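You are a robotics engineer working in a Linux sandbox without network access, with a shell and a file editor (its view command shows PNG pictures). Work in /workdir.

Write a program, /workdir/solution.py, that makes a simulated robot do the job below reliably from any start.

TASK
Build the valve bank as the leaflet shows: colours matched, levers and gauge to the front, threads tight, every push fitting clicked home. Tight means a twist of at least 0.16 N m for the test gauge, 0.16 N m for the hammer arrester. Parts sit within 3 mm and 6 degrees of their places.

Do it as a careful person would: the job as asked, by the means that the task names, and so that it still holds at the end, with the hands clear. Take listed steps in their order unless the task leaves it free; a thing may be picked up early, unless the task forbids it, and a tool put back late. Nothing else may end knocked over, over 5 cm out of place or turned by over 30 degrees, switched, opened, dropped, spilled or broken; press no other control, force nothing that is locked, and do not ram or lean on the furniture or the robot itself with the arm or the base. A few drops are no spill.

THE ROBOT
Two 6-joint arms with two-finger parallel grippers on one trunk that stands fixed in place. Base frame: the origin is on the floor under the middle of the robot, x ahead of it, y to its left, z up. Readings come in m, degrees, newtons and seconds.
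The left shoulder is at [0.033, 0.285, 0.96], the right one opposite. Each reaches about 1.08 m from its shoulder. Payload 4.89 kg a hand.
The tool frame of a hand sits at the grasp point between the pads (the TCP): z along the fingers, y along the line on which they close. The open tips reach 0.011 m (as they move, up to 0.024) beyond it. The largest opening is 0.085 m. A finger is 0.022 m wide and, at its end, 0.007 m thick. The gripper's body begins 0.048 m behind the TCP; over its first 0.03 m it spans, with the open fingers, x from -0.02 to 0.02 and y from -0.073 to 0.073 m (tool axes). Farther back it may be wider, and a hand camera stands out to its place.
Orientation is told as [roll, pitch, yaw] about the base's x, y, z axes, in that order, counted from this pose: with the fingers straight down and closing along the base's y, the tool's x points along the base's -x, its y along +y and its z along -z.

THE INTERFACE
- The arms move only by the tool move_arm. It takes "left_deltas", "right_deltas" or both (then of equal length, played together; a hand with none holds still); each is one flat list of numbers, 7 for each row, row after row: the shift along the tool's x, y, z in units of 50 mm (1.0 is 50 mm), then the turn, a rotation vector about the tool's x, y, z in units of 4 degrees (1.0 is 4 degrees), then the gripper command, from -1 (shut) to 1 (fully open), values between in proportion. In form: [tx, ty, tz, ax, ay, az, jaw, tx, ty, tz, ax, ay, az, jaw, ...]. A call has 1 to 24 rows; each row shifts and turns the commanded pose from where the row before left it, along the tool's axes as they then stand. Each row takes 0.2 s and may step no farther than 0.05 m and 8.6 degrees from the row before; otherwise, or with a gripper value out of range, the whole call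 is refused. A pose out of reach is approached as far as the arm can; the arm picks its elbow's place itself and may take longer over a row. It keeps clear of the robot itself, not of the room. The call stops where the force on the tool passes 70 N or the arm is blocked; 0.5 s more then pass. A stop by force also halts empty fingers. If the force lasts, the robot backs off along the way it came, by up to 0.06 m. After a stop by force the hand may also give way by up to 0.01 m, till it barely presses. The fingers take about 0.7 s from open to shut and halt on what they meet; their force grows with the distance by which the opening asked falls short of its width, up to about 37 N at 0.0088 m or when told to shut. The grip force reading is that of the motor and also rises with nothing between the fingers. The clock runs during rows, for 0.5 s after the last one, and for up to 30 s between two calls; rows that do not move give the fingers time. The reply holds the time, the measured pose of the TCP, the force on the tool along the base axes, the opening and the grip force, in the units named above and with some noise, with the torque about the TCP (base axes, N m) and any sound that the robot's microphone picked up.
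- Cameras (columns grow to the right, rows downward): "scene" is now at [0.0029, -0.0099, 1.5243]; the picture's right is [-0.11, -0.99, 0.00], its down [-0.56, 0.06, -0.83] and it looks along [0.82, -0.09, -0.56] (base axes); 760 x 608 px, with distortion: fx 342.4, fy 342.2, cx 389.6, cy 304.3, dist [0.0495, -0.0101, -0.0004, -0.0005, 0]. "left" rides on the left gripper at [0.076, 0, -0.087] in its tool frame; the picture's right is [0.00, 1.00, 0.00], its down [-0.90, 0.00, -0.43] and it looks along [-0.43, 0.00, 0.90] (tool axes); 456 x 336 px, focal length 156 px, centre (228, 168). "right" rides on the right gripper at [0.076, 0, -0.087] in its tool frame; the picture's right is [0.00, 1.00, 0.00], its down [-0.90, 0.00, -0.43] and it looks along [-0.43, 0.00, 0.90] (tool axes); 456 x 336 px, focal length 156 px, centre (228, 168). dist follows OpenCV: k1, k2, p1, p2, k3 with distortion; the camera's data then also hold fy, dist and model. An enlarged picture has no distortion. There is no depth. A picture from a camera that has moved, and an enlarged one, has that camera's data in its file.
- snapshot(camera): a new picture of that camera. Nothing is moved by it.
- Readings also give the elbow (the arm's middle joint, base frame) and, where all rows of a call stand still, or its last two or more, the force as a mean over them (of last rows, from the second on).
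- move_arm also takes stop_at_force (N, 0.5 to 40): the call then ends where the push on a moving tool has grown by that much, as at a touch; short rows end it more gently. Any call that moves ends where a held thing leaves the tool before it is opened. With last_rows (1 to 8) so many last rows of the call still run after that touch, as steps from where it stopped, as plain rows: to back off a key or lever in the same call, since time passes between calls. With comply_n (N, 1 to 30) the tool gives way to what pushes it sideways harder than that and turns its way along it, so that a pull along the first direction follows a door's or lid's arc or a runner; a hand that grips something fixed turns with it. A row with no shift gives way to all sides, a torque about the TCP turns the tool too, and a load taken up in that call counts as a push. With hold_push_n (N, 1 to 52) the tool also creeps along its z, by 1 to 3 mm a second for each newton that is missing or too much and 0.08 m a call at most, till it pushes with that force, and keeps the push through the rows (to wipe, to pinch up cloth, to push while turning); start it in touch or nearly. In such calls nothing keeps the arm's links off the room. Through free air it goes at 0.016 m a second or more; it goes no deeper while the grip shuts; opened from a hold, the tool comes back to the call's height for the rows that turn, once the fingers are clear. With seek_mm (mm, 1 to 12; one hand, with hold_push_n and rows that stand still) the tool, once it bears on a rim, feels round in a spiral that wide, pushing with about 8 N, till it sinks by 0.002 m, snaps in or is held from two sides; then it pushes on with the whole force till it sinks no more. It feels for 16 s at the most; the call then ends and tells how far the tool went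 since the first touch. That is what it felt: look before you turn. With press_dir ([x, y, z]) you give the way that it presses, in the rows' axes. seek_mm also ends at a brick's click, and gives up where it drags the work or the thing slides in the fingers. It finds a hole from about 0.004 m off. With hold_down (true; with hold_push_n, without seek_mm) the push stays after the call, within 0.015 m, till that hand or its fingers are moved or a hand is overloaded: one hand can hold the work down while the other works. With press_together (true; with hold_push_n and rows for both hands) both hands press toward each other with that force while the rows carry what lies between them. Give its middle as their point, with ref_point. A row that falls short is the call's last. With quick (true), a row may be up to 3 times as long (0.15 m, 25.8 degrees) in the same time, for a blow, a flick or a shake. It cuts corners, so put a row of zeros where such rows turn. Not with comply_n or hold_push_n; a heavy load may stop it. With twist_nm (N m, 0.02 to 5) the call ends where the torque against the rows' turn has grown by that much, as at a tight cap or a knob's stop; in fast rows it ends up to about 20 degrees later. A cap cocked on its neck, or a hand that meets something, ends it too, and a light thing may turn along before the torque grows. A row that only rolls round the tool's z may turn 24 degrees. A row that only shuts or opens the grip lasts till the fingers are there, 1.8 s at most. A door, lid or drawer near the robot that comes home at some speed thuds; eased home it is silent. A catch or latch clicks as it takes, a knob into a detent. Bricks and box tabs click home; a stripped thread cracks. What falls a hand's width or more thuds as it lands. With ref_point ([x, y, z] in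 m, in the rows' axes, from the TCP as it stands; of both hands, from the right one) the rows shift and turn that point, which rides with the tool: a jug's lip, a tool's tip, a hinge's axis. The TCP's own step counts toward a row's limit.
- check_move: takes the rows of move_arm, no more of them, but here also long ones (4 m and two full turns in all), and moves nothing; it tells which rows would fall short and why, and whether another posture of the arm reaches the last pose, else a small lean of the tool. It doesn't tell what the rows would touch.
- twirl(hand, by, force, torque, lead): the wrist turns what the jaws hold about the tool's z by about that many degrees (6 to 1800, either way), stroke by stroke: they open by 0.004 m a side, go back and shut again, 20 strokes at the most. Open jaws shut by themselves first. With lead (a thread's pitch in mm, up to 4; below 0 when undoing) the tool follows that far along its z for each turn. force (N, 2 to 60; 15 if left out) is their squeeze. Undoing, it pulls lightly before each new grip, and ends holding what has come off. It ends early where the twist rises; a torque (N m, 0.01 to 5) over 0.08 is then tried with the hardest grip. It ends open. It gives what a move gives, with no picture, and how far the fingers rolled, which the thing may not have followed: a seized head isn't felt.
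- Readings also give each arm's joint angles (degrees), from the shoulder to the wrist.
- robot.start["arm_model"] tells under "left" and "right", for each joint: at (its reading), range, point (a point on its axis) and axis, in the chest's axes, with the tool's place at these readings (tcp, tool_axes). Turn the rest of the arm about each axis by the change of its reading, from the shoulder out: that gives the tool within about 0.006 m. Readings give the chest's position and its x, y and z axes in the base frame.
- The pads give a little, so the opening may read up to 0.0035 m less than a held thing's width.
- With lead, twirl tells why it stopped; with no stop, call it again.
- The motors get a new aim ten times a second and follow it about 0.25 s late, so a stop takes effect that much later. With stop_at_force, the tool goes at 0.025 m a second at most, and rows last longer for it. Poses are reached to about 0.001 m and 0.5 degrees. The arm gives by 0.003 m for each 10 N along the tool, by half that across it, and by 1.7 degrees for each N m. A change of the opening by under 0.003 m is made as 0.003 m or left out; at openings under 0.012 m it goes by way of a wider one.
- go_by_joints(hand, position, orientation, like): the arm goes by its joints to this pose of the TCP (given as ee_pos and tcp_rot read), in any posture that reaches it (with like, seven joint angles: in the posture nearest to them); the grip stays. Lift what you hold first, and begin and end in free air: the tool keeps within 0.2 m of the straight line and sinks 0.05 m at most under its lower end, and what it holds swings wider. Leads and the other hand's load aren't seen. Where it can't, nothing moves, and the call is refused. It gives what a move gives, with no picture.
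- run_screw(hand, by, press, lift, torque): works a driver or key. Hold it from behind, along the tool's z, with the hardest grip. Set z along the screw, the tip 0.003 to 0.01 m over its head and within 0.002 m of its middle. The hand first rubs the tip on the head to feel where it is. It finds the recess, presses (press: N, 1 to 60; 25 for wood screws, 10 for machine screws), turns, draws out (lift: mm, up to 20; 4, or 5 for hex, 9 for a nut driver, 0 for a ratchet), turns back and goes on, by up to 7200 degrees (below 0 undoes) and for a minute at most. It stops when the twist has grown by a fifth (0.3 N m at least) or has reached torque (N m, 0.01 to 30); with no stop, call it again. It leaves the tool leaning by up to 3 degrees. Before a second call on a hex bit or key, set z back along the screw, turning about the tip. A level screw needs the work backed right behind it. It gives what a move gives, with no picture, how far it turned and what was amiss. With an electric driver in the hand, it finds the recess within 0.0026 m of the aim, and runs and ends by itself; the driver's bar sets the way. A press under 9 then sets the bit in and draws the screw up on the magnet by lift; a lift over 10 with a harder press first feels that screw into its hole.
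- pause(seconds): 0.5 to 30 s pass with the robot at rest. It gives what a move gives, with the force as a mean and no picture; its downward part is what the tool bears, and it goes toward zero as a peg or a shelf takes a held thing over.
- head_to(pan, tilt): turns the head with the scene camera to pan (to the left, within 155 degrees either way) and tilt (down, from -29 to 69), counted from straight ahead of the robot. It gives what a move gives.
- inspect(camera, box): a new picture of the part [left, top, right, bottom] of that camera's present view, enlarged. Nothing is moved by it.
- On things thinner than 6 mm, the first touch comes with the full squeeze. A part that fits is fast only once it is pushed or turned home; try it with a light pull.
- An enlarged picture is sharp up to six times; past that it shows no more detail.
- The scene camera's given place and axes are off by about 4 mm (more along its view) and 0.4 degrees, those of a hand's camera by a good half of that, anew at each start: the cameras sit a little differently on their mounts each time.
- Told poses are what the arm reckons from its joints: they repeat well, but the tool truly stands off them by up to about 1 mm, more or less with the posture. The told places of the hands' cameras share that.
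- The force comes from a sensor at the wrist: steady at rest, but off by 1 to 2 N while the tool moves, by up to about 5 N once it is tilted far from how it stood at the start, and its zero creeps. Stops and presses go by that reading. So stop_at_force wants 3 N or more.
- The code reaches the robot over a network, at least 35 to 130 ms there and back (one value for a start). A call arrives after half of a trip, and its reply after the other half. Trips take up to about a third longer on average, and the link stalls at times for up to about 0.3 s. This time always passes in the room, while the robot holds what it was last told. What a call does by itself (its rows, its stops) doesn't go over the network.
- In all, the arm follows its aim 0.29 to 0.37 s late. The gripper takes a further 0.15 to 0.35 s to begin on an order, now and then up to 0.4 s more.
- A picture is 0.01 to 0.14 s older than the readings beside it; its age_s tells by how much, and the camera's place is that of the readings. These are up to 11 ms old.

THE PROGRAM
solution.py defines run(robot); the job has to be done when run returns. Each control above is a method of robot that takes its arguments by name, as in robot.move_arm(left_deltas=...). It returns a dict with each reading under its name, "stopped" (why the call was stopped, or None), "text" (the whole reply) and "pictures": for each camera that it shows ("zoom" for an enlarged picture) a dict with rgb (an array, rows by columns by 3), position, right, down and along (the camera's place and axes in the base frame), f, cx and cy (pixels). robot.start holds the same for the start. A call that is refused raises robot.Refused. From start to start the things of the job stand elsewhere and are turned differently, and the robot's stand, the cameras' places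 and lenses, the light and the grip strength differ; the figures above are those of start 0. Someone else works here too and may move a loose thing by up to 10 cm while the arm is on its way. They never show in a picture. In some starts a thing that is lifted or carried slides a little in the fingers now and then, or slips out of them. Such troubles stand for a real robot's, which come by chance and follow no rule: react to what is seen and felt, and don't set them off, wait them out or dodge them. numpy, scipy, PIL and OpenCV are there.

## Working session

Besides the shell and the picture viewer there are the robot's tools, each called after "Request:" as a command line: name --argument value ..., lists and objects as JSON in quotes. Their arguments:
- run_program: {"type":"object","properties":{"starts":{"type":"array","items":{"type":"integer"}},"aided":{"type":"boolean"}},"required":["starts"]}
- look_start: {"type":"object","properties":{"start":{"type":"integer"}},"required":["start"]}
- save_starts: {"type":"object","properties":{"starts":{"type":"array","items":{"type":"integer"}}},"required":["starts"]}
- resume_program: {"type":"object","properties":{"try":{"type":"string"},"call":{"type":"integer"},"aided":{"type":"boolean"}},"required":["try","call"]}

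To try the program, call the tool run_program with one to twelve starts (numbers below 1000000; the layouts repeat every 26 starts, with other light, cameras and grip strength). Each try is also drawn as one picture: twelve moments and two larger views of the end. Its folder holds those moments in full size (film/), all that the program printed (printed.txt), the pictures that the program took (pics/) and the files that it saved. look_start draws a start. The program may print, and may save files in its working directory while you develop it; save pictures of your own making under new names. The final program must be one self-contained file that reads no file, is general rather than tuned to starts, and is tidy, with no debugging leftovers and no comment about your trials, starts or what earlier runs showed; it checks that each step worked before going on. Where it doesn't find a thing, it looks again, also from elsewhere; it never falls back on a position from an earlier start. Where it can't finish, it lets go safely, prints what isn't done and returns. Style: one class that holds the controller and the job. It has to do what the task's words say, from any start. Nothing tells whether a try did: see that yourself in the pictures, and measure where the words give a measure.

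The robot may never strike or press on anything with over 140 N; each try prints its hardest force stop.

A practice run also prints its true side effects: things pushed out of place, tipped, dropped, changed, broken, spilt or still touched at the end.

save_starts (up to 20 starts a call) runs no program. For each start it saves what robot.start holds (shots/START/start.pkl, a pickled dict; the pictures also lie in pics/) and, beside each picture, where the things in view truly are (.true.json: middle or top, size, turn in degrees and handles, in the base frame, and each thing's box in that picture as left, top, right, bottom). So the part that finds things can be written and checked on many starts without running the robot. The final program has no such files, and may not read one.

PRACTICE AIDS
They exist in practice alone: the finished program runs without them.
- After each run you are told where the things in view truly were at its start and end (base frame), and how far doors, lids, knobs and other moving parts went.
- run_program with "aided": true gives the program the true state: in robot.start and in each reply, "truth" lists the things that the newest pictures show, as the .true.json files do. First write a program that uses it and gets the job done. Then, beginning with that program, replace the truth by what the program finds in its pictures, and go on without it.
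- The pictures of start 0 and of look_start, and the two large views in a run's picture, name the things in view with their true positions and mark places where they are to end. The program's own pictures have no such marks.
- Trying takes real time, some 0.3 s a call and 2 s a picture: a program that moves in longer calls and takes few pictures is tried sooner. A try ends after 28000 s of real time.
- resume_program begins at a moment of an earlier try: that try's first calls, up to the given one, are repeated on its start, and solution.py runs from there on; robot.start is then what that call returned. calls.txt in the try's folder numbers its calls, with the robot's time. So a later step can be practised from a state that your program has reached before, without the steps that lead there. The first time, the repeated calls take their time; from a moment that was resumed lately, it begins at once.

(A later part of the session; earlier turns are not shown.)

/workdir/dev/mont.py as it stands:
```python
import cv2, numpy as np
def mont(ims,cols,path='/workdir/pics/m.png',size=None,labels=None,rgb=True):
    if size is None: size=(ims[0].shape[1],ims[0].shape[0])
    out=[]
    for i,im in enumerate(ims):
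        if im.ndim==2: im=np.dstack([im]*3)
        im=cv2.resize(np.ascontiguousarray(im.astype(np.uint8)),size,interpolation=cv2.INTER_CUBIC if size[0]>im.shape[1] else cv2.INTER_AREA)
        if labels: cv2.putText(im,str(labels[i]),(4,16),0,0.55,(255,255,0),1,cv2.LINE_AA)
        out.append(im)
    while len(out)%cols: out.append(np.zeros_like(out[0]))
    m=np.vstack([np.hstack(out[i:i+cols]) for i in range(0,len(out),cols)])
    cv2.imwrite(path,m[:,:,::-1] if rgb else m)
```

View /workdir/pics/m.png

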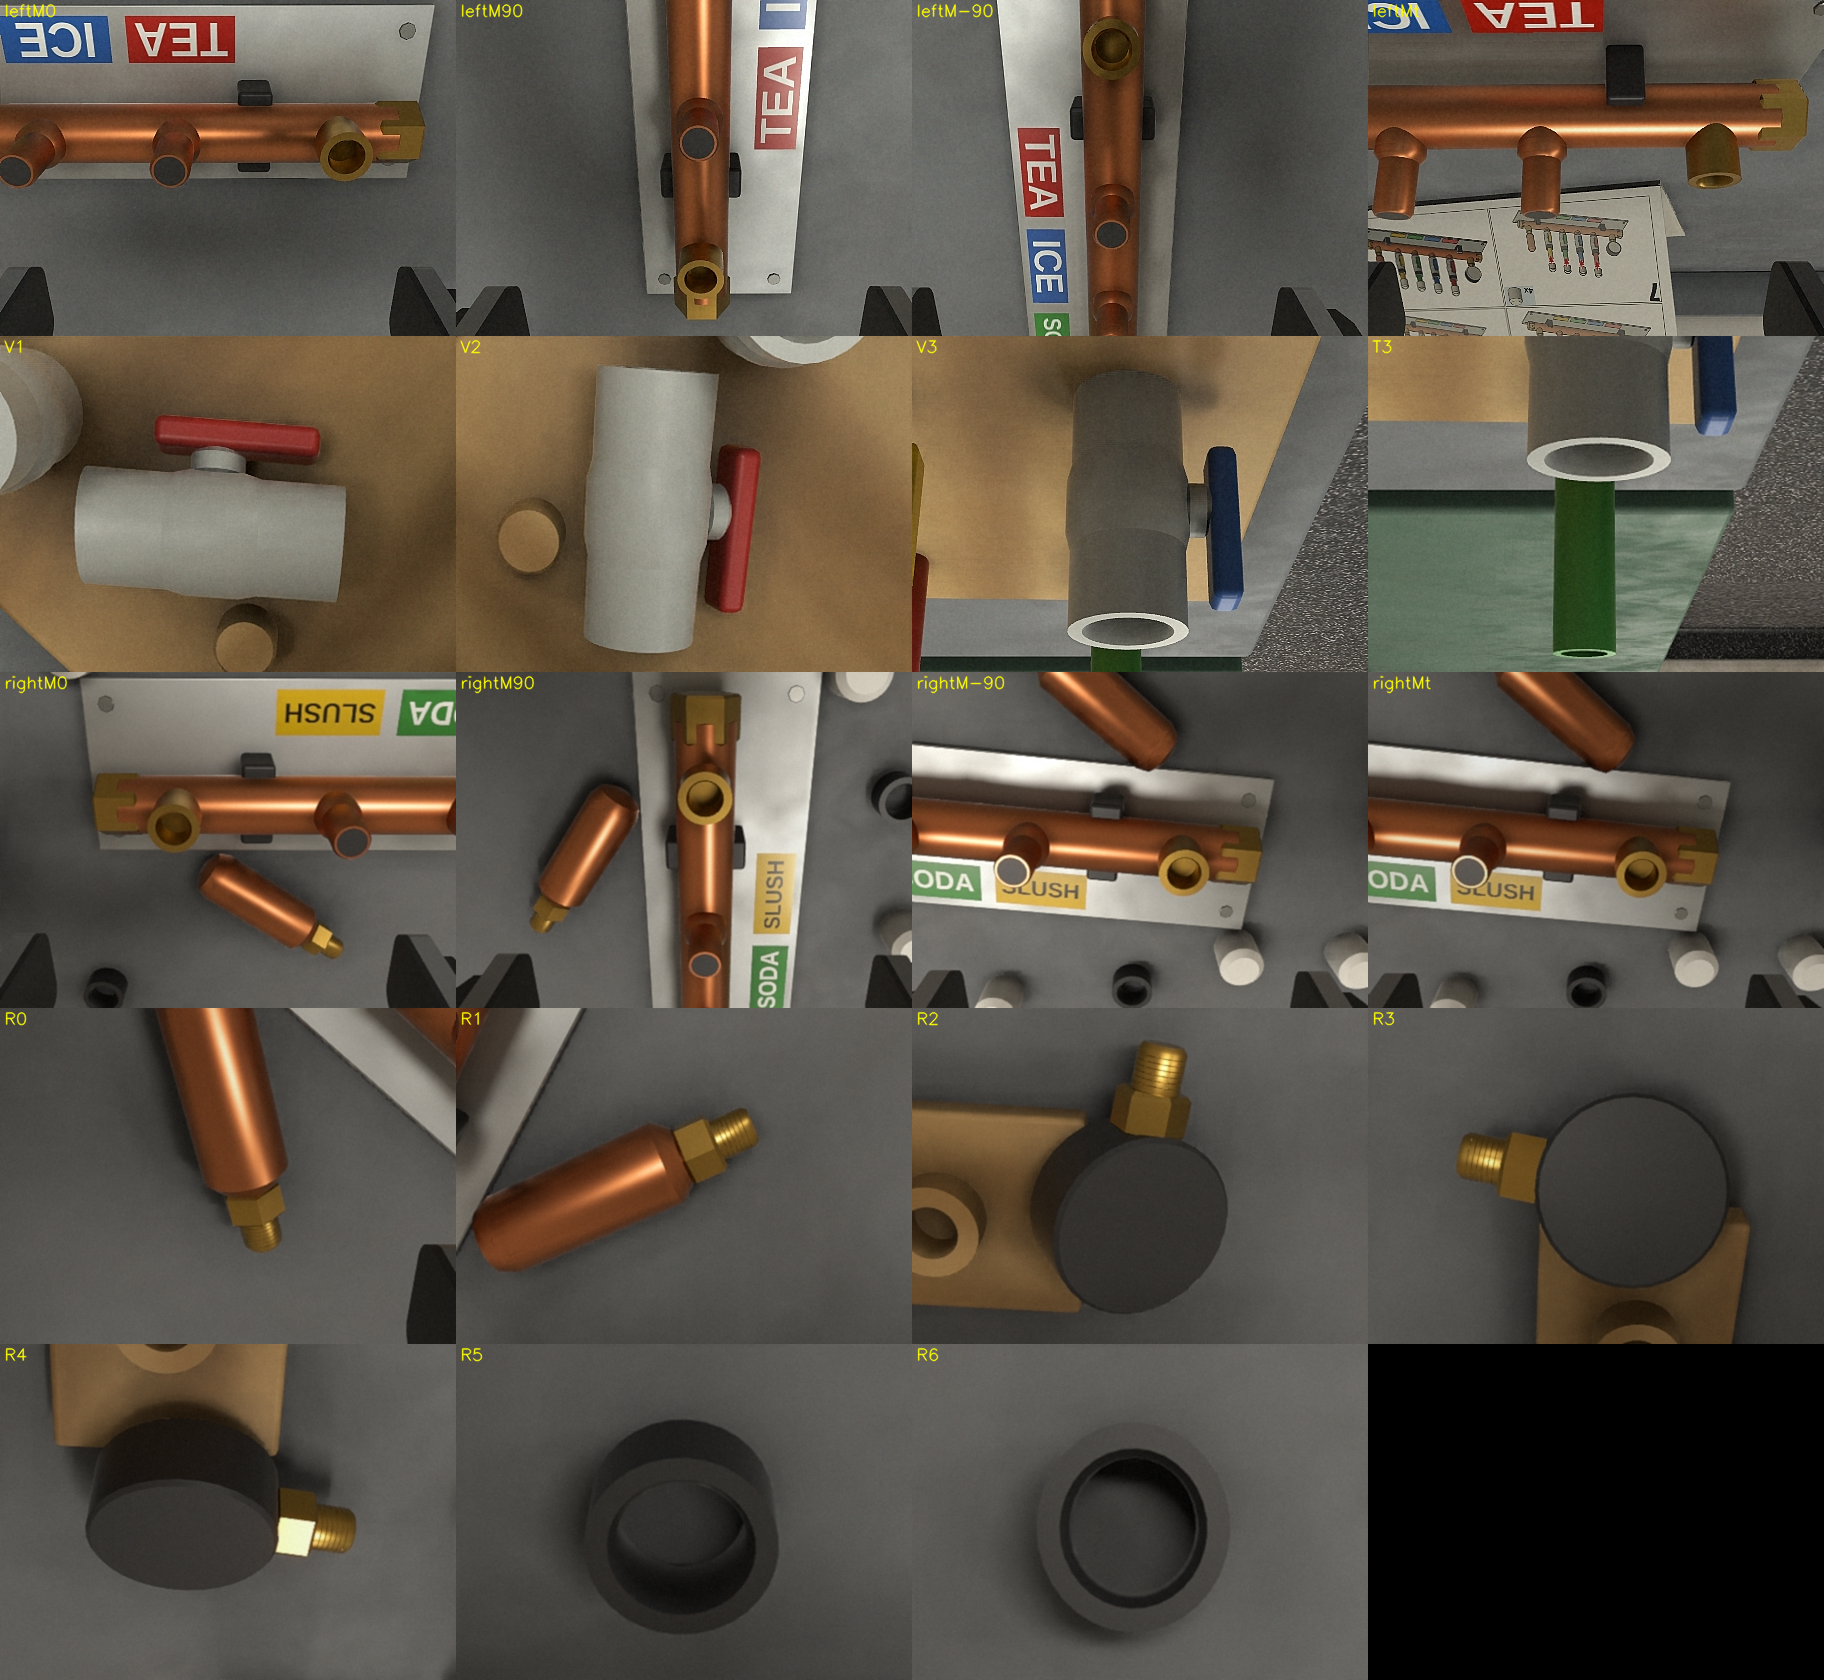

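```bash
cd /workdir; cat > dev/p1_geom.py <<'EOF'
import itertools
from types import SimpleNamespace as Record

import cv2
import numpy as np
from scipy.spatial.transform import Rotation

MM = 0.001
X, Y, Z = np.eye(3)


# ---------------------------------------------------------------- frames

def unit(v):
    v = np.asarray(v, float)
    return v / np.maximum(np.linalg.norm(v, axis=-1, keepdims=True), 1e-12)


def frame(origin=(0, 0, 0), axes=np.eye(3)):
    """A 4 x 4 pose from its origin and the matrix of its axes."""
    pose = np.eye(4)
    pose[:3, :3], pose[:3, 3] = axes, origin
    return pose


def shift(x=0.0, y=0.0, z=0.0):
    return frame((x, y, z))


def turn(axis, degrees):
    return frame(axes=Rotation.from_rotvec(unit(axis) * np.radians(degrees)).as_matrix())


def nudge(step):
    """The pose of a shift (m) and a rotation vector (radians)."""
    return frame(step[:3], cv2.Rodrigues(np.array(step[3:6], float))[0])


def inverse(pose):
    return frame(-pose[:3, :3].T @ pose[:3, 3], pose[:3, :3].T)


def carry(pose, points):
    return np.asarray(points, float) @ pose[:3, :3].T + pose[:3, 3]


def aimed(origin, z, x):
    """The pose whose z axis is given and whose x axis is as near as can be to x."""
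    z = unit(z)
    y = unit(np.cross(z, x))
    return frame(origin, np.column_stack([np.cross(y, z), y, z]))


def heading(degrees):
    return np.array([np.cos(np.radians(degrees)), np.sin(np.radians(degrees)), 0.0])


def angle(a, b):
    return np.degrees(np.arccos(np.clip(unit(a) @ unit(b), -1, 1)))


def rotation_between(a, b):
    """Rotation vector, in a's axes and in degrees, that turns pose a to pose b."""
    return Rotation.from_matrix(a[:3, :3].T @ b[:3, :3]).as_rotvec(degrees=True)


# ---------------------------------------------------------------- shapes made of convex solids

def solid(paint, z0, z1, r0, r1=None, sides=24, at=np.eye(4), rims=(True, True), stretch=(1, 1)):
    """A prism or frustum about z, given in mm, with its face planes and its edges."""
    turns = (np.arange(sides) + 0.5) * 2 * np.pi / sides
    ring = np.column_stack([np.cos(turns) * stretch[0], np.sin(turns) * stretch[1]])
    low = carry(at, np.column_stack([ring * r0, np.full(sides, z0)]) * MM)
    high = carry(at, np.column_stack([ring * (r0 if r1 is None else r1), np.full(sides, z1)]) * MM)
    low_next, high_next = np.roll(low, -1, 0), np.roll(high, -1, 0)
    flanks = unit(np.cross(low_next - low, high - low))
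    up = np.tile(at[:3, 2], (sides, 1))
    normals = np.vstack([flanks, -up[:1], up[:1]])
    return Record(paint=paint, corners=np.vstack([low, high]), normals=normals,
                  offsets=(normals * np.vstack([low, low[:1], high[:1]])).sum(1),
                  a=np.vstack([low, low, high]), b=np.vstack([high, low_next, high_next]),
                  face1=np.vstack([flanks] * 3), face2=np.vstack([np.roll(flanks, 1, 0), -up, up]),
                  sharp=np.repeat([sides <= 6, *rims], sides),
                  usable=np.repeat([True, *rims], sides))


def block(paint, xs, ys, zs, at=np.eye(4)):
    half = (xs[1] - xs[0]) / 2, (ys[1] - ys[0]) / 2
    return solid(paint, *zs, np.sqrt(2), sides=4, stretch=half,
                 at=at @ shift(np.mean(xs) * MM, np.mean(ys) * MM))


def lathe(paint, profile, at=np.eye(4)):
    """The solids of a turned part whose profile is a list of (height, radius)."""
    slopes = [np.degrees(np.arctan2(r1 - r0, z1 - z0)) for (z0, r0), (z1, r1) in zip(profile, profile[1:])]
    rims = [True] + [abs(a - b) > 30 for a, b in zip(slopes, slopes[1:])] + [True]
    return [solid(paint, z0, z1, r0, r1, at=at, rims=rims[i:i + 2])
            for i, ((z0, r0), (z1, r1)) in enumerate(zip(profile, profile[1:]))]


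def mouth(z, radius, up=True, at=np.eye(4)):
    """The opening of a bore, as a thin disc on an end face."""
    z0, z1 = (z - 0.1, z + 0.02) if up else (z - 0.02, z + 0.1)
    return solid("bore", z0, z1, radius, at=at, rims=(not up, up))


def shape(*solids):
    joined = {key: np.concatenate([getattr(s, key) for s in solids])
              for key in ("corners", "a", "b", "face1", "face2", "sharp", "usable")}
    owner = np.concatenate([np.full(len(s.a), i) for i, s in enumerate(solids)])
    return Record(solids=solids, owner=owner, **joined)


def hides(body, points, eye):
    """Which points a shape hides from an eye, all in the shape's frame."""
    hidden = np.zeros(len(points), bool)
    rays = eye - points
    for s in body.solids:
        room = s.offsets - 0.15 * MM - points @ s.normals.T
        rate = rays @ s.normals.T
        cut = room / np.where(np.abs(rate) < 1e-12, 1e-12, rate)
        enter = np.where(rate < 0, cut, 0).max(1)
        leave = np.where(rate >= 0, cut, 1).min(1)
        hidden |= np.maximum(enter, 0) < np.minimum(leave, 1)
    return hidden


def outline(body, eye, spacing):
    """Points on the edges that show from an eye, with their edges and their places along them."""
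    front1 = (body.face1 * (eye - body.a)).sum(1) > 0
    front2 = (body.face2 * (eye - body.a)).sum(1) > 0
    edges = np.flatnonzero(body.usable & ((front1 != front2) | (body.sharp & front1)))
    counts = np.maximum(1, np.round(np.linalg.norm(body.b - body.a, axis=1)[edges] / spacing)).astype(int)
    edge = np.repeat(edges, counts)
    along = (np.arange(len(edge)) - np.repeat(np.cumsum(counts) - counts, counts) + 0.5) / np.repeat(counts, counts)
    points = body.a[edge] + (body.b - body.a)[edge] * along[:, None]
    seen = ~hides(body, points, eye)
    return points[seen], edge[seen], along[seen], (front1 != front2)[edge[seen]]


def clearance(body, points):
    """For each point its distance from the shape (a lower bound; negative inside)."""
    return np.min([(points @ s.normals.T - s.offsets).max(1) for s in body.solids], axis=0)
EOF
cat > dev/shapefit.py <<'EOF'
import sys; sys.path.insert(0,'/workdir/dev')
from p1_geom import *
from mont import mont
import pickle
from scipy.ndimage import map_coordinates
def mkview(p):
    T=frame(p['position'],Rotation.from_matrix(np.column_stack([p['right'],p['down'],p['along']])).as_matrix())
    rgb=cv2.GaussianBlur(p['rgb'].astype(np.float32),(0,0),0.8)
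    return Record(T=T,f=p['f'],c=np.array([p['cx'],p['cy']])-0.5,rgb=p['rgb'],feat=rgb,cam=p.get('cam'))
def proj(v,Tc,P):
    q=carry(inverse(Tc),P); return v.c+v.f*q[:,:2]/q[:,2:]
def search(v,uv,n,R):
    s=np.arange(-np.ceil(R)-1,np.ceil(R)+1.01,0.5)
    t=np.column_stack([-n[:,1],n[:,0]]); prof=0
    for k in (-1.5,0,1.5):
        g=(uv+k*t)[:,None]+s[None,:,None]*n[:,None]
        prof=prof+cv2.remap(v.feat,g[...,0].astype(np.float32),g[...,1].astype(np.float32),cv2.INTER_LINEAR,borderMode=cv2.BORDER_REPLICATE)/3
    d=prof[:,2:]-prof[:,:-2]; m=d.mean(2,keepdims=True)
    G=np.sqrt(m[...,0]**2+3*((d-m)**2).sum(2)); s=s[1:-1]
    pk=np.zeros_like(G); pk[:,1:-1]=np.where((G[:,1:-1]>=G[:,2:])&(G[:,1:-1]>G[:,:-2]),G[:,1:-1],0)
    i=(np.sqrt(pk)*np.exp(-(s/R)**2)).argmax(1).clip(1,len(s)-2); a=np.arange(len(i))
    off=s[i]+0.5*0.5*(G[a,i-1]-G[a,i+1])/np.minimum(G[a,i-1]-2*G[a,i]+G[a,i+1],-1e-6)
    return off,pk[a,i]
def bundle(P,sig,build,views,sched,draw=None):
    """P: dict of params; build(P)-> (list of (name,shape,pose,viewnames)), cams(P,name)->T"""
    keys=[k for k in P if sig.get(k,0)>0]; P0=dict(P)
    for R in sched:
        objs,cams=build(P); obs=[]
        for oi,(body,pose,vn) in enumerate(objs):
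            for k in vn:
                v=views[k]; Tc=inverse(pose)@cams[k]
                pts,e,al,sil=outline(body,Tc[:3,3],1.5*MM)
                uv=proj(v,Tc,pts); h,w=v.rgb.shape[:2]
                dep=carry(inverse(Tc),pts)[:,2]
                ok=(uv[:,0]>4)&(uv[:,1]>4)&(uv[:,0]<w-5)&(uv[:,1]<h-5)&(dep>0.02)
                if ok.sum()<5: continue
                pts,e,al,uv=pts[ok],e[ok],al[ok],uv[ok]
                t=unit(proj(v,Tc,pts+unit(body.b-body.a)[e]*1e-4)-uv); n=np.column_stack([-t[:,1],t[:,0]])
                Rp=max(1.5,R*MM*v.f/dep[ok].mean())
                off,st=search(v,uv,n,Rp)
                w=np.minimum(st/8,1)*(st>2)*np.maximum(0,1-(off/Rp)**2)**2
                obs.append((oi,k,e,al,uv+off[:,None]*n,n,np.sqrt(w)/ (1.5)))
        def res(P):
            objs,cams=build(P); out=[]
            for oi,k,e,al,tg,n,w in obs:
                body,pose,_=objs[oi]; pts=body.a[e]+(body.b-body.a)[e]*al[:,None]
                out.append(((proj(views[k],inverse(pose)@cams[k],pts)-tg)*n).sum(1)*w)
            return np.concatenate(out+[[(P[k]-P0[k])/sig[k] for k in keys]])
        r=res(P); J=np.column_stack([(res({**P,k:P[k]+0.01})-r)/0.01 for k in keys])
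        dx=np.linalg.lstsq(J,-r,rcond=None)[0]
        for k,d in zip(keys,dx): P[k]+=d
    ims={k:cv2.resize(v.rgb,None,fx=2,fy=2,interpolation=cv2.INTER_CUBIC) for k,v in views.items()}
    objs,cams=build(P)
    for body,pose,vn in objs:
        for k in vn:
            Tc=inverse(pose)@cams[k]; pts=outline(body,Tc[:3,3],1.2*MM)[0]
            for u in proj(views[k],Tc,pts): 
                if np.abs(u).max()<5000: cv2.circle(ims[k],tuple(np.round((u*2+0.5)*16).astype(int)),16,(0,255,255),-1,cv2.LINE_AA,4)
    return P,ims,np.sqrt(np.mean(r**2))*1.5
def tri(views,obs):
    A=0;b=0
    for k,(u,v_) in obs.items():
        v=views[k]; d=unit(v.T[:3,:3]@np.array([*((np.array([u,v_])-v.c)/v.f),1])); M=np.eye(3)-np.outer(d,d); A=A+M; b=b+M@v.T[:3,3]
    return np.linalg.solve(A,b)
def onz(v,uv,z):
    d=v.T[:3,:3]@np.array([*((np.array(uv)-v.c)/v.f),1]); return v.T[:3,3]+d*(z-v.T[2,3])/d[2]
EOF
cat > dev/t1.py <<'EOF'
from shapefit import *
d=pickle.load(open('/workdir/runs/007_start0/geo.pkl','rb')); V={k:mkview(p) for k,p in d.items()}
np.set_printoptions(precision=4,suppress=True)
print('port L',tri(V,{'leftM0':(346,157),'leftM90':(700-456,279),'leftM-90':(1111-912,46),'leftMt':(1716-1368,180)}))
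print('stub1',tri(V,{'leftM0':(171,169),'leftM90':(697-456,143),'leftM-90':(1111-912,234),'leftMt':(1540-1368,215)}))
print('stub2',tri(V,{'leftM0':(15,169),'leftMt':(1394-1368,215)}))
print('stub4',tri(V,{'rightM0':(352,842-672),'rightM90':(705-456,964-672),'rightM-90':(1012-912,871-672)}))
print('port R',tri(V,{'rightM0':(173,828-672),'rightM90':(705-456,798-672),'rightM-90':(1183-912,872-672)}))
for n,k,uv in [('plate front L','leftM0',(434,5)),('plate back L','leftM0',(407,179)),('TEA c1','leftM0',(236,16)),('TEA c2','leftM0',(127,62)),('plate front R','rightM0',(83,6)),('plate back R','rightM0',(100,176)),('SL c1','rightM0',(276,17)),('SL c2','rightM0',(381,63))]:
    print(n,onz(V[k],uv,0.743))
print('cap',tri(V,{'leftM0':(421,145),'leftM90':(701-456,318)}))
print('clip',tri(V,{'leftM0':(255,99),'leftMt':(1626-1368,101)}))
EOF
cd dev; python3 t1.py
```

```text
port L [0.8203 0.1509 0.7996]
stub1 [0.8199 0.079  0.8142]
stub2 [0.8199 0.0175 0.8134]
stub4 [ 0.8202 -0.1013  0.8135]
port R [ 0.8199 -0.1719  0.7991]
plate front L [0.7664 0.1971 0.743 ]
plate back L [0.8568 0.198  0.743 ]
TEA c1 [0.7712 0.1036 0.743 ]
TEA c2 [0.7928 0.0497 0.743 ]
plate front R [ 0.7662 -0.2187  0.743 ]
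plate back R [ 0.8542 -0.2206  0.743 ]
SL c1 [ 0.7713 -0.1275  0.743 ]
SL c2 [ 0.793  -0.0747  0.743 ]
cap [0.8225 0.1866 0.7843]
clip [0.804  0.1121 0.7707]
```

```bash
cd /workdir/dev; cat > t2.py <<'EOF'
from shapefit import *
d=pickle.load(open('/workdir/runs/007_start0/geo.pkl','rb')); V={k:mkview(p) for k,p in d.items() if 'M' in k or k in('S1','S2')}
def manifold(P):
    along=shift(z=P['pz']*MM)@turn(X,-90)
    s=[solid('copper',-P['cap0'],P['cap0'],P['pr'],at=along,rims=(False,False)),
       block('steel',(-P['front'],P['back']),(-P['half'],P['half']),(0,P['pt']))]
    for i in range(4):
        at=shift(y=(1.5-i)*P['pitch']*MM)
        s+=[solid('copper',54,P['sz'],P['sr'],at=at,rims=(False,True)),mouth(P['sz'],P['sb'],at=at),solid('copper',40,50,10,at=at,rims=(False,False))]
        s[-1].usable[:]=False
        s+=[block('label',(-P['l0'],-P['l1']),(-P['lw'],P['lw']),(P['pt'],P['pt']+0.2),at=at)]
    for sg in (1,-1):
        at=shift(y=sg*P['port']*MM)
        s+=[solid('brass',44,P['qz'],P['qr'],at=at,rims=(False,True)),mouth(P['qz'],P['qb'],at=at)]
        s+=[block('black',(-P['cw'],P['cw']),(-P['ch'],P['ch']),(P['pt'],P['cz']),at=shift(y=sg*P['clip']*MM))]
        s+=[solid('brass',*sorted((sg*P['cap0'],sg*P['cap1'])),P['capr'],sides=6,at=along@turn(Z,30))]
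    return shape(*s)
P=dict(x=820,y=-11,z=740,yaw=0,pz=32,pr=14,cap0=182,cap1=194,capr=17,front=54,back=36,half=209,pt=3,pitch=60,sz=74,sr=7.5,sb=6,l0=49,l1=27,lw=26.5,port=161,qz=60,qr=10.5,qb=7,cw=18,ch=7,cz=31,clip=123)
sig={k:3 for k in P}; sig['z']=0.3; sig['pt']=1
for c in ('left','right','scene'):
    for i in range(6): P[f'{c}{i}']=0; sig[f'{c}{i}']=(2.5 if c!='scene' else 4) if i<3 else (4.5 if c!='scene' else 7)
for k in V:
    if k[0]!='S':
        for i in range(3): P[f'_{k}{i}']=0; sig[f'_{k}{i}']=0.02
def build(P):
    cams={k:shift(*[P.get(f'_{k}{i}',0)*MM for i in range(3)])@v.T@nudge(np.array([P[f'{v.cam}{i}'] for i in range(6)])*MM) for k,v in V.items()}
    return [(manifold(P),shift(P['x']*MM,P['y']*MM,P['z']*MM)@turn(Z,P['yaw']),list(V))],cams
s0={k:(v if k[-1].isdigit() and k[:3] in('lef','rig','sce') or k in('x','y','yaw') else 0) for k,v in sig.items()}
P,ims,e=bundle(P,s0,build,V,[8,6,4,3])
P,ims,e=bundle(P,sig,build,V,[3,2,2,1.5,1,1])
print({k:round(float(v),2) for k,v in P.items()},e)
pickle.dump(P,open('../data/P0.pkl','wb'))
ks=['leftM0','leftMt','rightM0','rightM90','S1','S2']
mont([ims[k] for k in ks],2,size=(860,640))
EOF
time python3 t2.py
```

```text
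{'x': 819.72, 'y': -9.97, 'z': 739.72, 'yaw': -0.1, 'pz': 28.47, 'pr': 13.65, 'cap0': 181.3, 'cap1': 198.24, 'capr': 15.47, 'front': 54.48, 'back': 34.47, 'half': 209.83, 'pt': 3.3, 'pitch': 60.06, 'sz': 72.56, 'sr': 7.42, 'sb': 6.0, 'l0': 49.94, 'l1': 28.17, 'lw': 25.93, 'port': 162.19, 'qz': 58.49, 'qr': 11.01, 'qb': 7.7, 'cw': 19.33, 'ch': 7.61, 'cz': 30.66, 'clip': 125.2, 'left0': 3.42, 'left1': -0.72, 'left2': 1.21, 'left3': 2.7, 'left4': -0.74, 'left5': 1.57, 'right0': 1.59, 'right1': 1.17, 'right2': -1.92, 'right3': 8.19, 'right4': -0.56, 'right5': -1.75, 'scene0': -11.53, 'scene1': -18.39, 'scene2': -3.22, 'scene3': -16.99, 'scene4': 9.11, 'scene5': 8.52, '_leftM00': 0.01, '_leftM01': 0.0, '_leftM02': 0.0, '_leftM900': 0.0, '_leftM901': -0.01, '_leftM902': -0.0, '_leftM-900': -0.01, '_leftM-901': -0.0, '_leftM-902': 0.0, '_leftMt0': 0.0, '_leftMt1': 0.01, '_leftMt2': -0.0, '_rightM00': 0.0, '_rightM01': -0.01, '_rightM02': -0.0, '_rightM900': -0.01, '_rightM901': 0.01, '_rightM902': 0.0, '_rightM-900': 0.01, '_rightM-901': 0.01, '_rightM-902': -0.0, '_rightMt0': -0.0, '_rightMt1': -0.01, '_rightMt2': 0.0} 0.3760200577256208
real	0m5.947s
user	0m7.040s
sys	0m0.180s
```

View /workdir/pics/m.png

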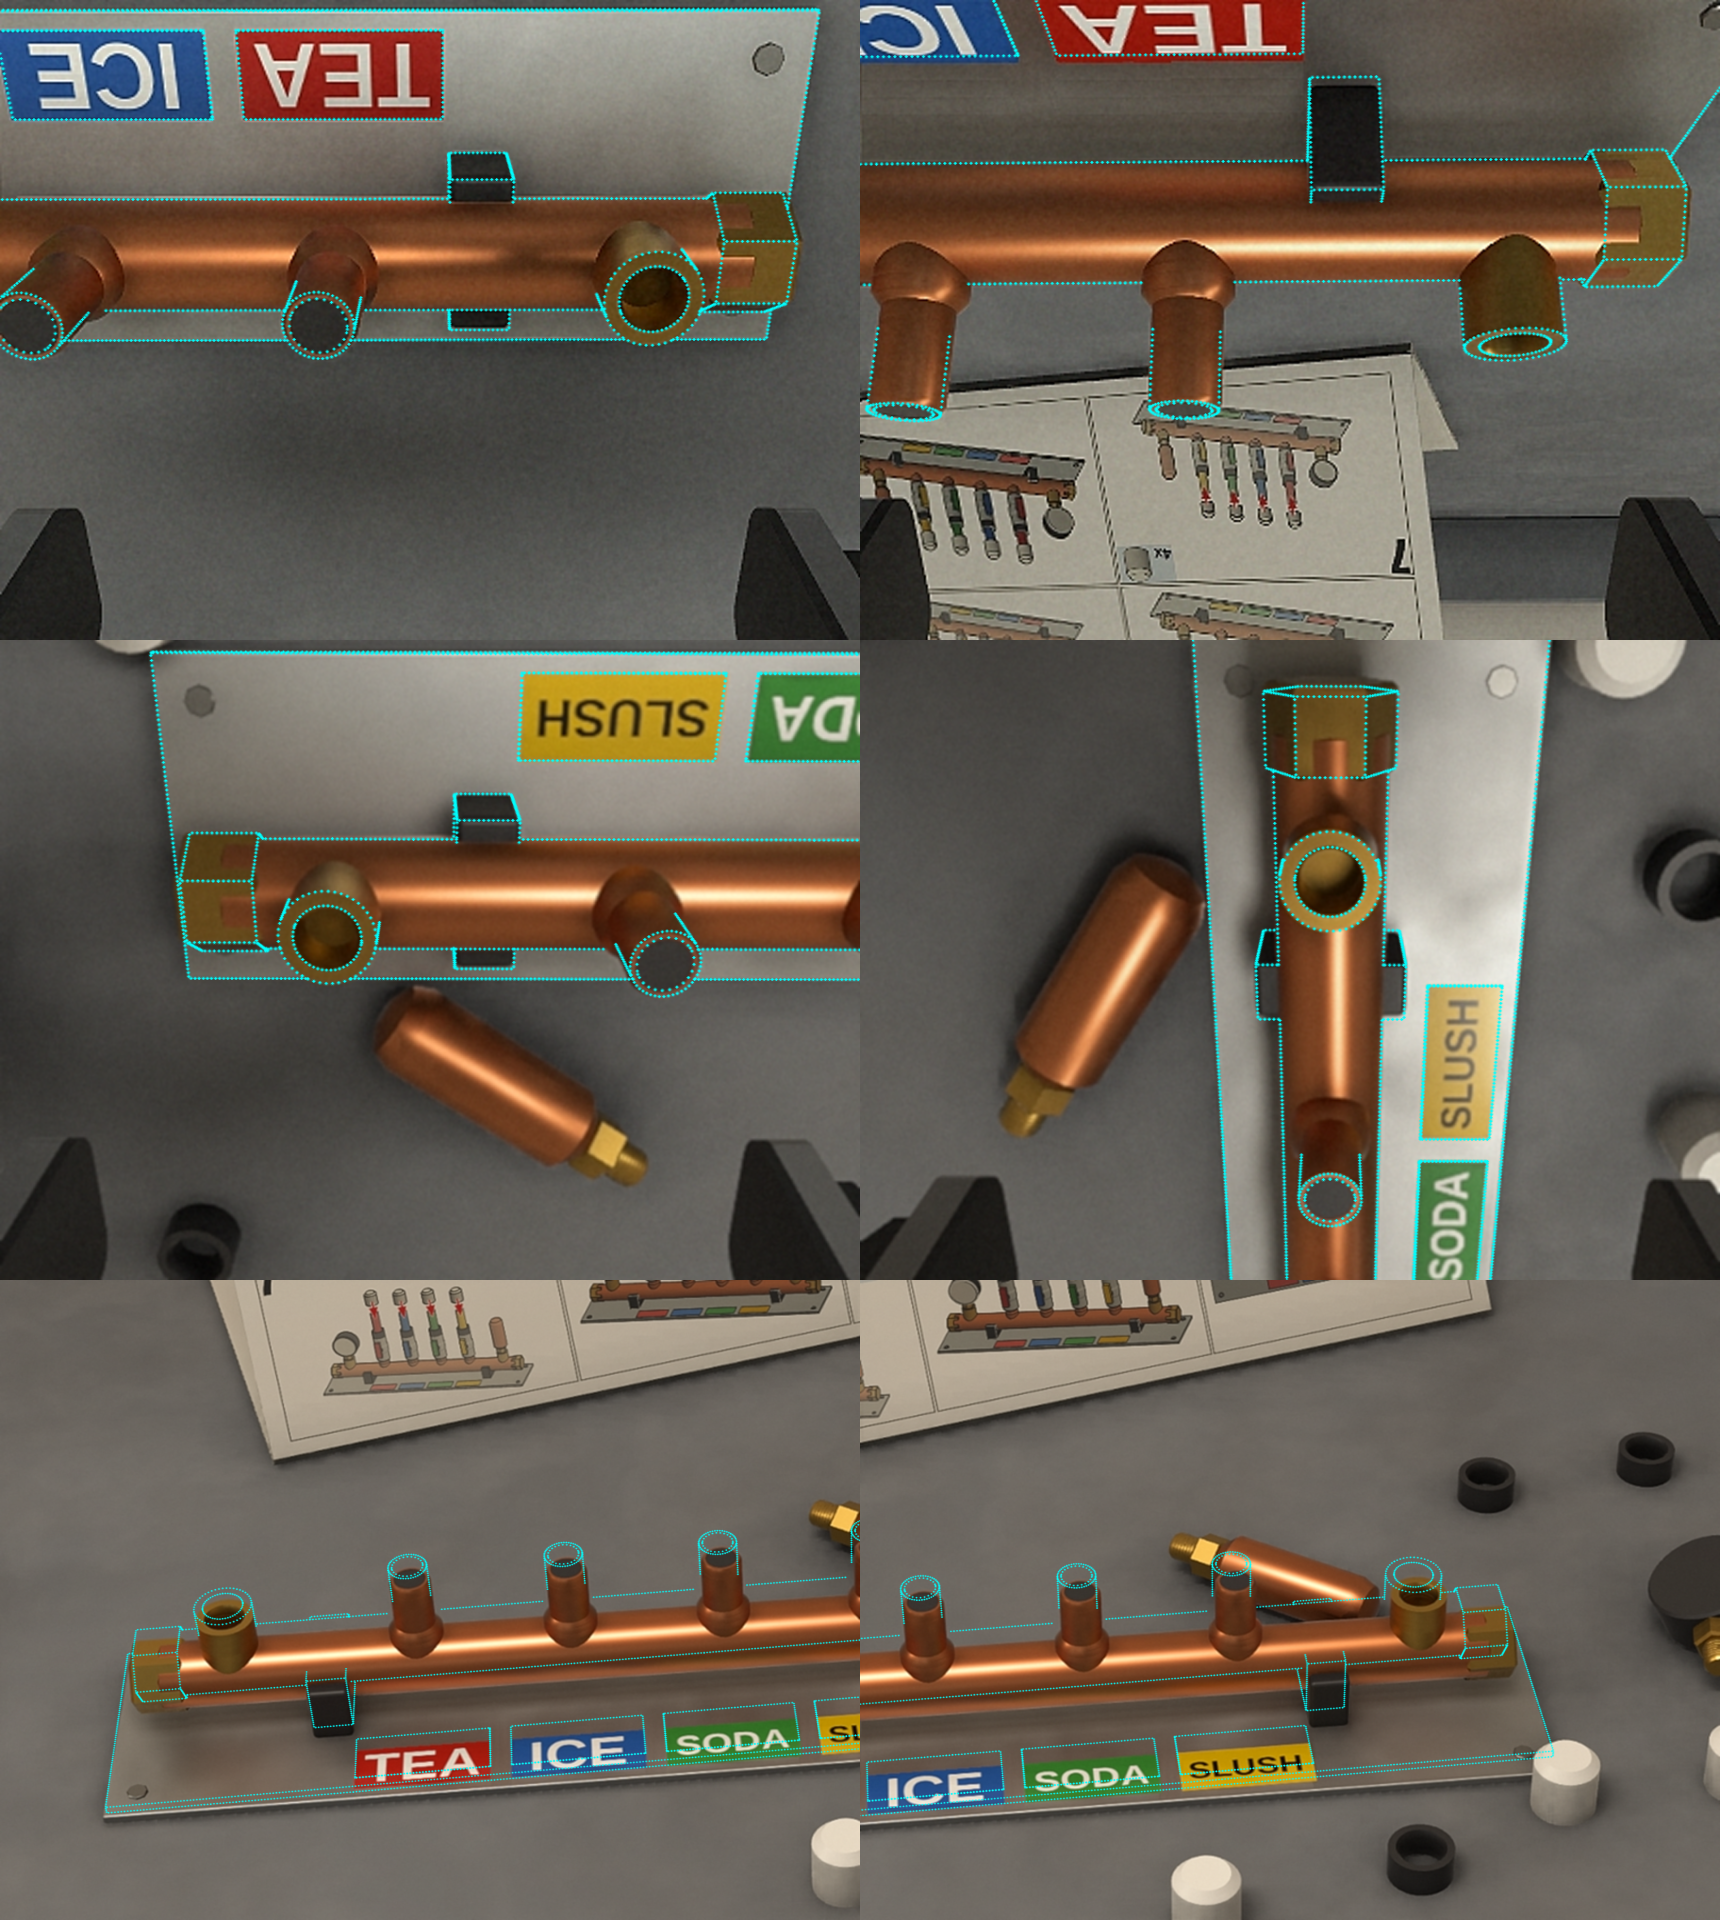

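```bash
cd /workdir/dev; python3 - <<'EOF'
s=open('t2.py').read()
s=s.replace("P,ims,e=bundle(P,s0,build,V,[8,6,4,3])","""P.update(pickle.load(open('../data/P0.pkl','rb')))
for i in range(6): P[f'scene{i}']=0
P['pt']=4.5;P['z']=740
from scipy.optimize import least_squares
def f(x):
    o=[]
    for k,uv,Q in [('S1',(408/860*760,(1576-1280)/640*608),(0.82,0.08,0.813)),('S1',(718/860*760,(1553-1280)/640*608),(0.82,-0.04,0.813)),('S2',((1418-860)/860*760,(1589-1280)/640*608),(0.82,-0.172,0.799))]:
        o+=list(proj(V[k],V[k].T@nudge(x*MM),np.array([Q]))[0]-uv)
    return np.r_[o,x/5]
x=least_squares(f,np.zeros(6)).x; print(x)
for i in range(6): P[f'scene{i}']=x[i]
P,ims,e=bundle(P,s0,build,V,[2,2])""").replace("=0.02","=0.1").replace("sig['z']=0.3","sig['z']=0.01").replace("P0.pkl','wb'","P1.pkl','wb'").replace("[3,2,2,1.5,1,1]","[3,3,2,2,2,1.5,1.5,1,1,1]")
s=s.replace("ks=['leftM0','leftMt','rightM0','rightM90','S1','S2']","ks=['leftMt','S1']")
s=s.replace("for k,v in P.items()},e","for k,v in P.items() if k[0]!='_'},e")
open('t2b.py','w').write(s)
EOF
python3 t2b.py
cat > t3.py <<'EOF'
from shapefit import *
d=pickle.load(open('/workdir/runs/007_start0/geo.pkl','rb')); d2=pickle.load(open('/workdir/runs/006_start0/geo.pkl','rb'))
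for k,c in dict(v1='left',v2='left',v3='left',g1='right',a1='right',s1='right',c1='right').items(): d[k]=d2[k]; d[k]['cam']=c
V={k:mkview(p) for k,p in d.items()}
C=pickle.load(open('../data/P1.pkl','rb'))
for v in V.values(): v.T=v.T@nudge(np.array([C[f'{v.cam}{i}'] for i in range(6)])*MM)
cams={k:v.T for k,v in V.items()}
def pz(P,n,T0): return T0@nudge(np.array([P[f'{n}{i}'] for i in range(6)])*MM*np.array([1,1,1,17,17,17]))
def free(P,sig,n,s):
    for i in range(6): P[f'{n}{i}']=0; sig[f'{n}{i}']=s[i]
def two(P,sig,build,pre=[4,3,2,2]):
    P,_,_=bundle(P,{k:(s if k[-1].isdigit() and k[0].isupper() else 0) for k,s in sig.items()},build,V,pre)
    P,ims,e=bundle(P,sig,build,V,[2,2,1.5,1.5,1,1,0.7]); print({k:round(float(v),2) for k,v in P.items()},e); return P,ims
out=[]
# valve: origin at centre, lever toward -x
def valve(P):
    h=P['h']
    return shape(*lathe('grey',[(-h,P['r']),(-P['b0'],P['r']),(-P['b1'],P['R']),(P['b1'],P['R']),(P['b0'],P['r']),(h,P['r'])]),mouth(h,P['bore']),mouth(-h,P['bore'],False),
      solid('grey',12,P['l0'],P['stem'],at=turn(Y,-90),rims=(False,False)),block('lever',(-P['l1'],-P['l0']),(-P['lw'],P['lw']),(-P['la'],P['lb'])))
P=dict(h=28,r=12.4,b0=9,b1=5,R=13.4,bore=8.8,stem=5,l0=18.5,l1=24,lw=5,la=16,lb=16); sig={k:2 for k in P}
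free(P,sig,'A',[3,3,3,1,1,5]); free(P,sig,'B',[3,3,3,5,5,5])
a=onz(V['V2'],(200,40),0.767); b=onz(V['V2'],(183,290),0.767); l=onz(V['V2'],(275,190),0.759); m=(a+b)/2
TB=aimed(m,b-a,m-l); TA=shift(0.6855,0.324,0.782)@turn(Z,-2)
P,ims=two(P,sig,lambda P:([(valve(P),pz(P,'A',TA),['v1','v3','V3','S3']),(valve(P),pz(P,'B',TB),['v2','V1','V2'])],cams))
print(pz(P,'A',TA)[:3,3],pz(P,'B',TB)[:3])
out+=[ims['V3'],ims['V2']]
def stem(P): return [*lathe('brass',[(0,P['tr']-1),(1,P['tr']),(P['tl'],P['tr'])]),solid('brass',P['tl'],P['hl'],P['hr'],sides=6,at=turn(Z,P['hx']))]
def gauge(P):
    at=shift(z=P['cz']*MM)@turn(Y,90)
    return shape(*stem(P),solid('black',-P['t0'],P['t1'],P['R'],sides=40,at=at))
P=dict(tr=6.5,tl=12,hl=24,hr=9.5,hx=0,cz=46,t0=11,t1=11,R=25); sig={k:2 for k in P}; free(P,sig,'A',[3,3,3,5,5,5])
tip=tri(V,{'R2':(250,35),'R3':(92,147),'R4':(353,186)}); ctr=tri(V,{'R2':(228,218),'R3':(266,181),'R4':(183,190)}); 
hexc=tri(V,{'R2':(239,110),'R3':(158,159),'R4':(295,178)})
z=unit(hexc-tip); z=unit(np.array([0.841,-0.299,0.76])-tip); TA=aimed(tip,z,ctr-tip)
P,ims=two(P,sig,lambda P:([(gauge(P),pz(P,'A',TA),['g1','R2','R3','R4'])],cams),[5,5,4,4,3,2]); print(pz(P,'A',TA)[:3])
out+=[ims['R2'],ims['R3']]
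def arr(P): return shape(*stem(P),*lathe('copper',[(P['hl'],P['r0']),(P['z1'],P['R']),(P['z2'],P['R']),(P['z3'],P['r3'])]))
P=dict(tr=6.5,tl=12,hl=22,hr=9.5,hx=0,r0=9,z1=27,R=13,z2=82,z3=87,r3=10); sig={k:2 for k in P}; sig['hx']=20; free(P,sig,'A',[3,3,3,5,5,0])
tip=onz(V['R1'],(299,116),0.753); top=onz(V['R1'],(25,235),0.753); TA=aimed(tip,top-tip,Z); print(np.linalg.norm(tip-top))
P,ims=two(P,sig,lambda P:([(arr(P),pz(P,'A',TA),['a1','R0','R1','rightM0','rightM90'])],cams)); print(pz(P,'A',TA)[:3])
out+=[ims['R1'],ims['a1']]
def rest(P):
    return ([(shape(solid('black',0,P['ch'],P['cr']),mouth(P['ch'],P['cb'])),pz(P,'A',shift(0.72,-0.158,0.74)),['R5','c1','S2']),
      (shape(*lathe('white',[(0,P['sr']),(P['s1'],P['sr']),(P['sh'],P['s2'])])),pz(P,'B',shift(0.703,-0.077,0.74)),['s1','S2','rightM-90']),
      (shape(solid('green',0,P['th'],P['tr']),mouth(P['th'],P['tb'])),pz(P,'C',shift(0.688,0.424,0.754)),['T3','S3'])],cams)
P=dict(ch=14,cr=12.5,cb=9.3,sr=12.5,s1=23,sh=27,s2=9,th=75,tr=7.5,tb=5.5); sig={k:1 for k in P}
for n in 'ABC': free(P,sig,n,[2,2,0.1,0,0,0])
P,ims=two(P,sig,rest,[3,2]); out+=[ims['c1'],ims['s1'],ims['T3']]
mont(out,3,size=(560,412),path='/workdir/pics/m2.png')
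EOF
python3 t3.py
```

```text
[-1.32564684 -2.54334809  0.69164989  2.78167508 -2.30376404  2.1740555 ]
{'x': 819.76, 'y': -9.88, 'z': 740.01, 'yaw': -0.11, 'pz': 25.41, 'pr': 13.76, 'cap0': 181.05, 'cap1': 199.82, 'capr': 15.45, 'front': 54.55, 'back': 34.5, 'half': 209.94, 'pt': 1.41, 'pitch': 60.11, 'sz': 69.36, 'sr': 7.65, 'sb': 6.03, 'l0': 50.01, 'l1': 28.16, 'lw': 25.99, 'port': 162.46, 'qz': 55.3, 'qr': 11.08, 'qb': 7.72, 'cw': 19.46, 'ch': 7.65, 'cz': 26.6, 'clip': 125.2, 'left0': 3.18, 'left1': -4.34, 'left2': 2.29, 'left3': -6.67, 'left4': 0.49, 'left5': 2.16, 'right0': 1.69, 'right1': -1.9, 'right2': -0.33, 'right3': -0.73, 'right4': -1.07, 'right5': -1.95, 'scene0': -3.14, 'scene1': 7.36, 'scene2': -2.37, 'scene3': 10.84, 'scene4': -1.06, 'scene5': 0.98} 0.4281724074933584
{'h': 28.29, 'r': 12.46, 'b0': 10.08, 'b1': 5.74, 'R': 13.52, 'bore': 9.5, 'stem': 5.82, 'l0': 17.59, 'l1': 23.73, 'lw': 5.33, 'la': 13.83, 'lb': 17.37, 'A0': -0.35, 'A1': 0.53, 'A2': -1.65, 'A3': 0.31, 'A4': 0.29, 'A5': 0.15, 'B0': -1.51, 'B1': 2.75, 'B2': 1.3, 'B3': -0.11, 'B4': 0.36, 'B5': -2.21} 0.6864536185583341
[0.68517323 0.32454434 0.78035265] [[ 5.92371244e-01  2.70911071e-01  7.58751277e-01  8.01808458e-01]
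 [-6.90486075e-01 -3.14536208e-01  6.51380038e-01  3.34568582e-01]
 [ 4.15120813e-01 -9.09765995e-01  7.38117666e-04  7.63884886e-01]]
{'tr': 6.11, 'tl': 11.57, 'hl': 24.0, 'hr': 9.08, 'hx': 1.03, 'cz': 45.87, 't0': 10.66, 't1': 9.9, 'R': 24.65, 'A0': 0.09, 'A1': -0.57, 'A2': 0.39, 'A3': -0.3, 'A4': -3.75, 'A5': 10.46} 0.6106884842826162
[[ 0.00502187 -0.20951541  0.97779245  0.80571319]
 [ 0.39714506 -0.89696607 -0.19423613 -0.29272678]
 [ 0.91774211  0.38930087  0.07870356  0.75498772]]
0.09397431239669705
{'tr': 5.96, 'tl': 12.55, 'hl': 22.0, 'hr': 9.44, 'hx': 4.72, 'r0': 8.19, 'z1': 27.87, 'R': 13.33, 'z2': 82.97, 'z3': 86.14, 'r3': 11.41, 'A0': -0.99, 'A1': -0.28, 'A2': 0.73, 'A3': 0.99, 'A4': -1.79, 'A5': 0.0} 0.42960799960076057
[[-1.74123889e-02 -8.24188381e-01 -5.66047985e-01  9.14171982e-01]
 [-2.48902096e-02  5.66315678e-01 -8.23812497e-01 -8.48966134e-02]
 [ 9.99538537e-01 -2.55490627e-04 -3.03751304e-02  7.52010118e-01]]
{'ch': 13.8, 'cr': 12.44, 'cb': 9.26, 'sr': 12.48, 's1': 22.76, 'sh': 26.75, 's2': 9.04, 'th': 73.96, 'tr': 7.94, 'tb': 5.7, 'A0': -0.83, 'A1': 0.09, 'A2': -0.34, 'A3': 0.0, 'A4': 0.0, 'A5': 0.0, 'B0': -0.48, 'B1': 0.48, 'B2': -0.07, 'B3': 0.0, 'B4': 0.0, 'B5': 0.0, 'C0': 0.26, 'C1': 1.54, 'C2': -0.86, 'C3': 0.0, 'C4': 0.0, 'C5': 0.0} 0.7111178954366726
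```

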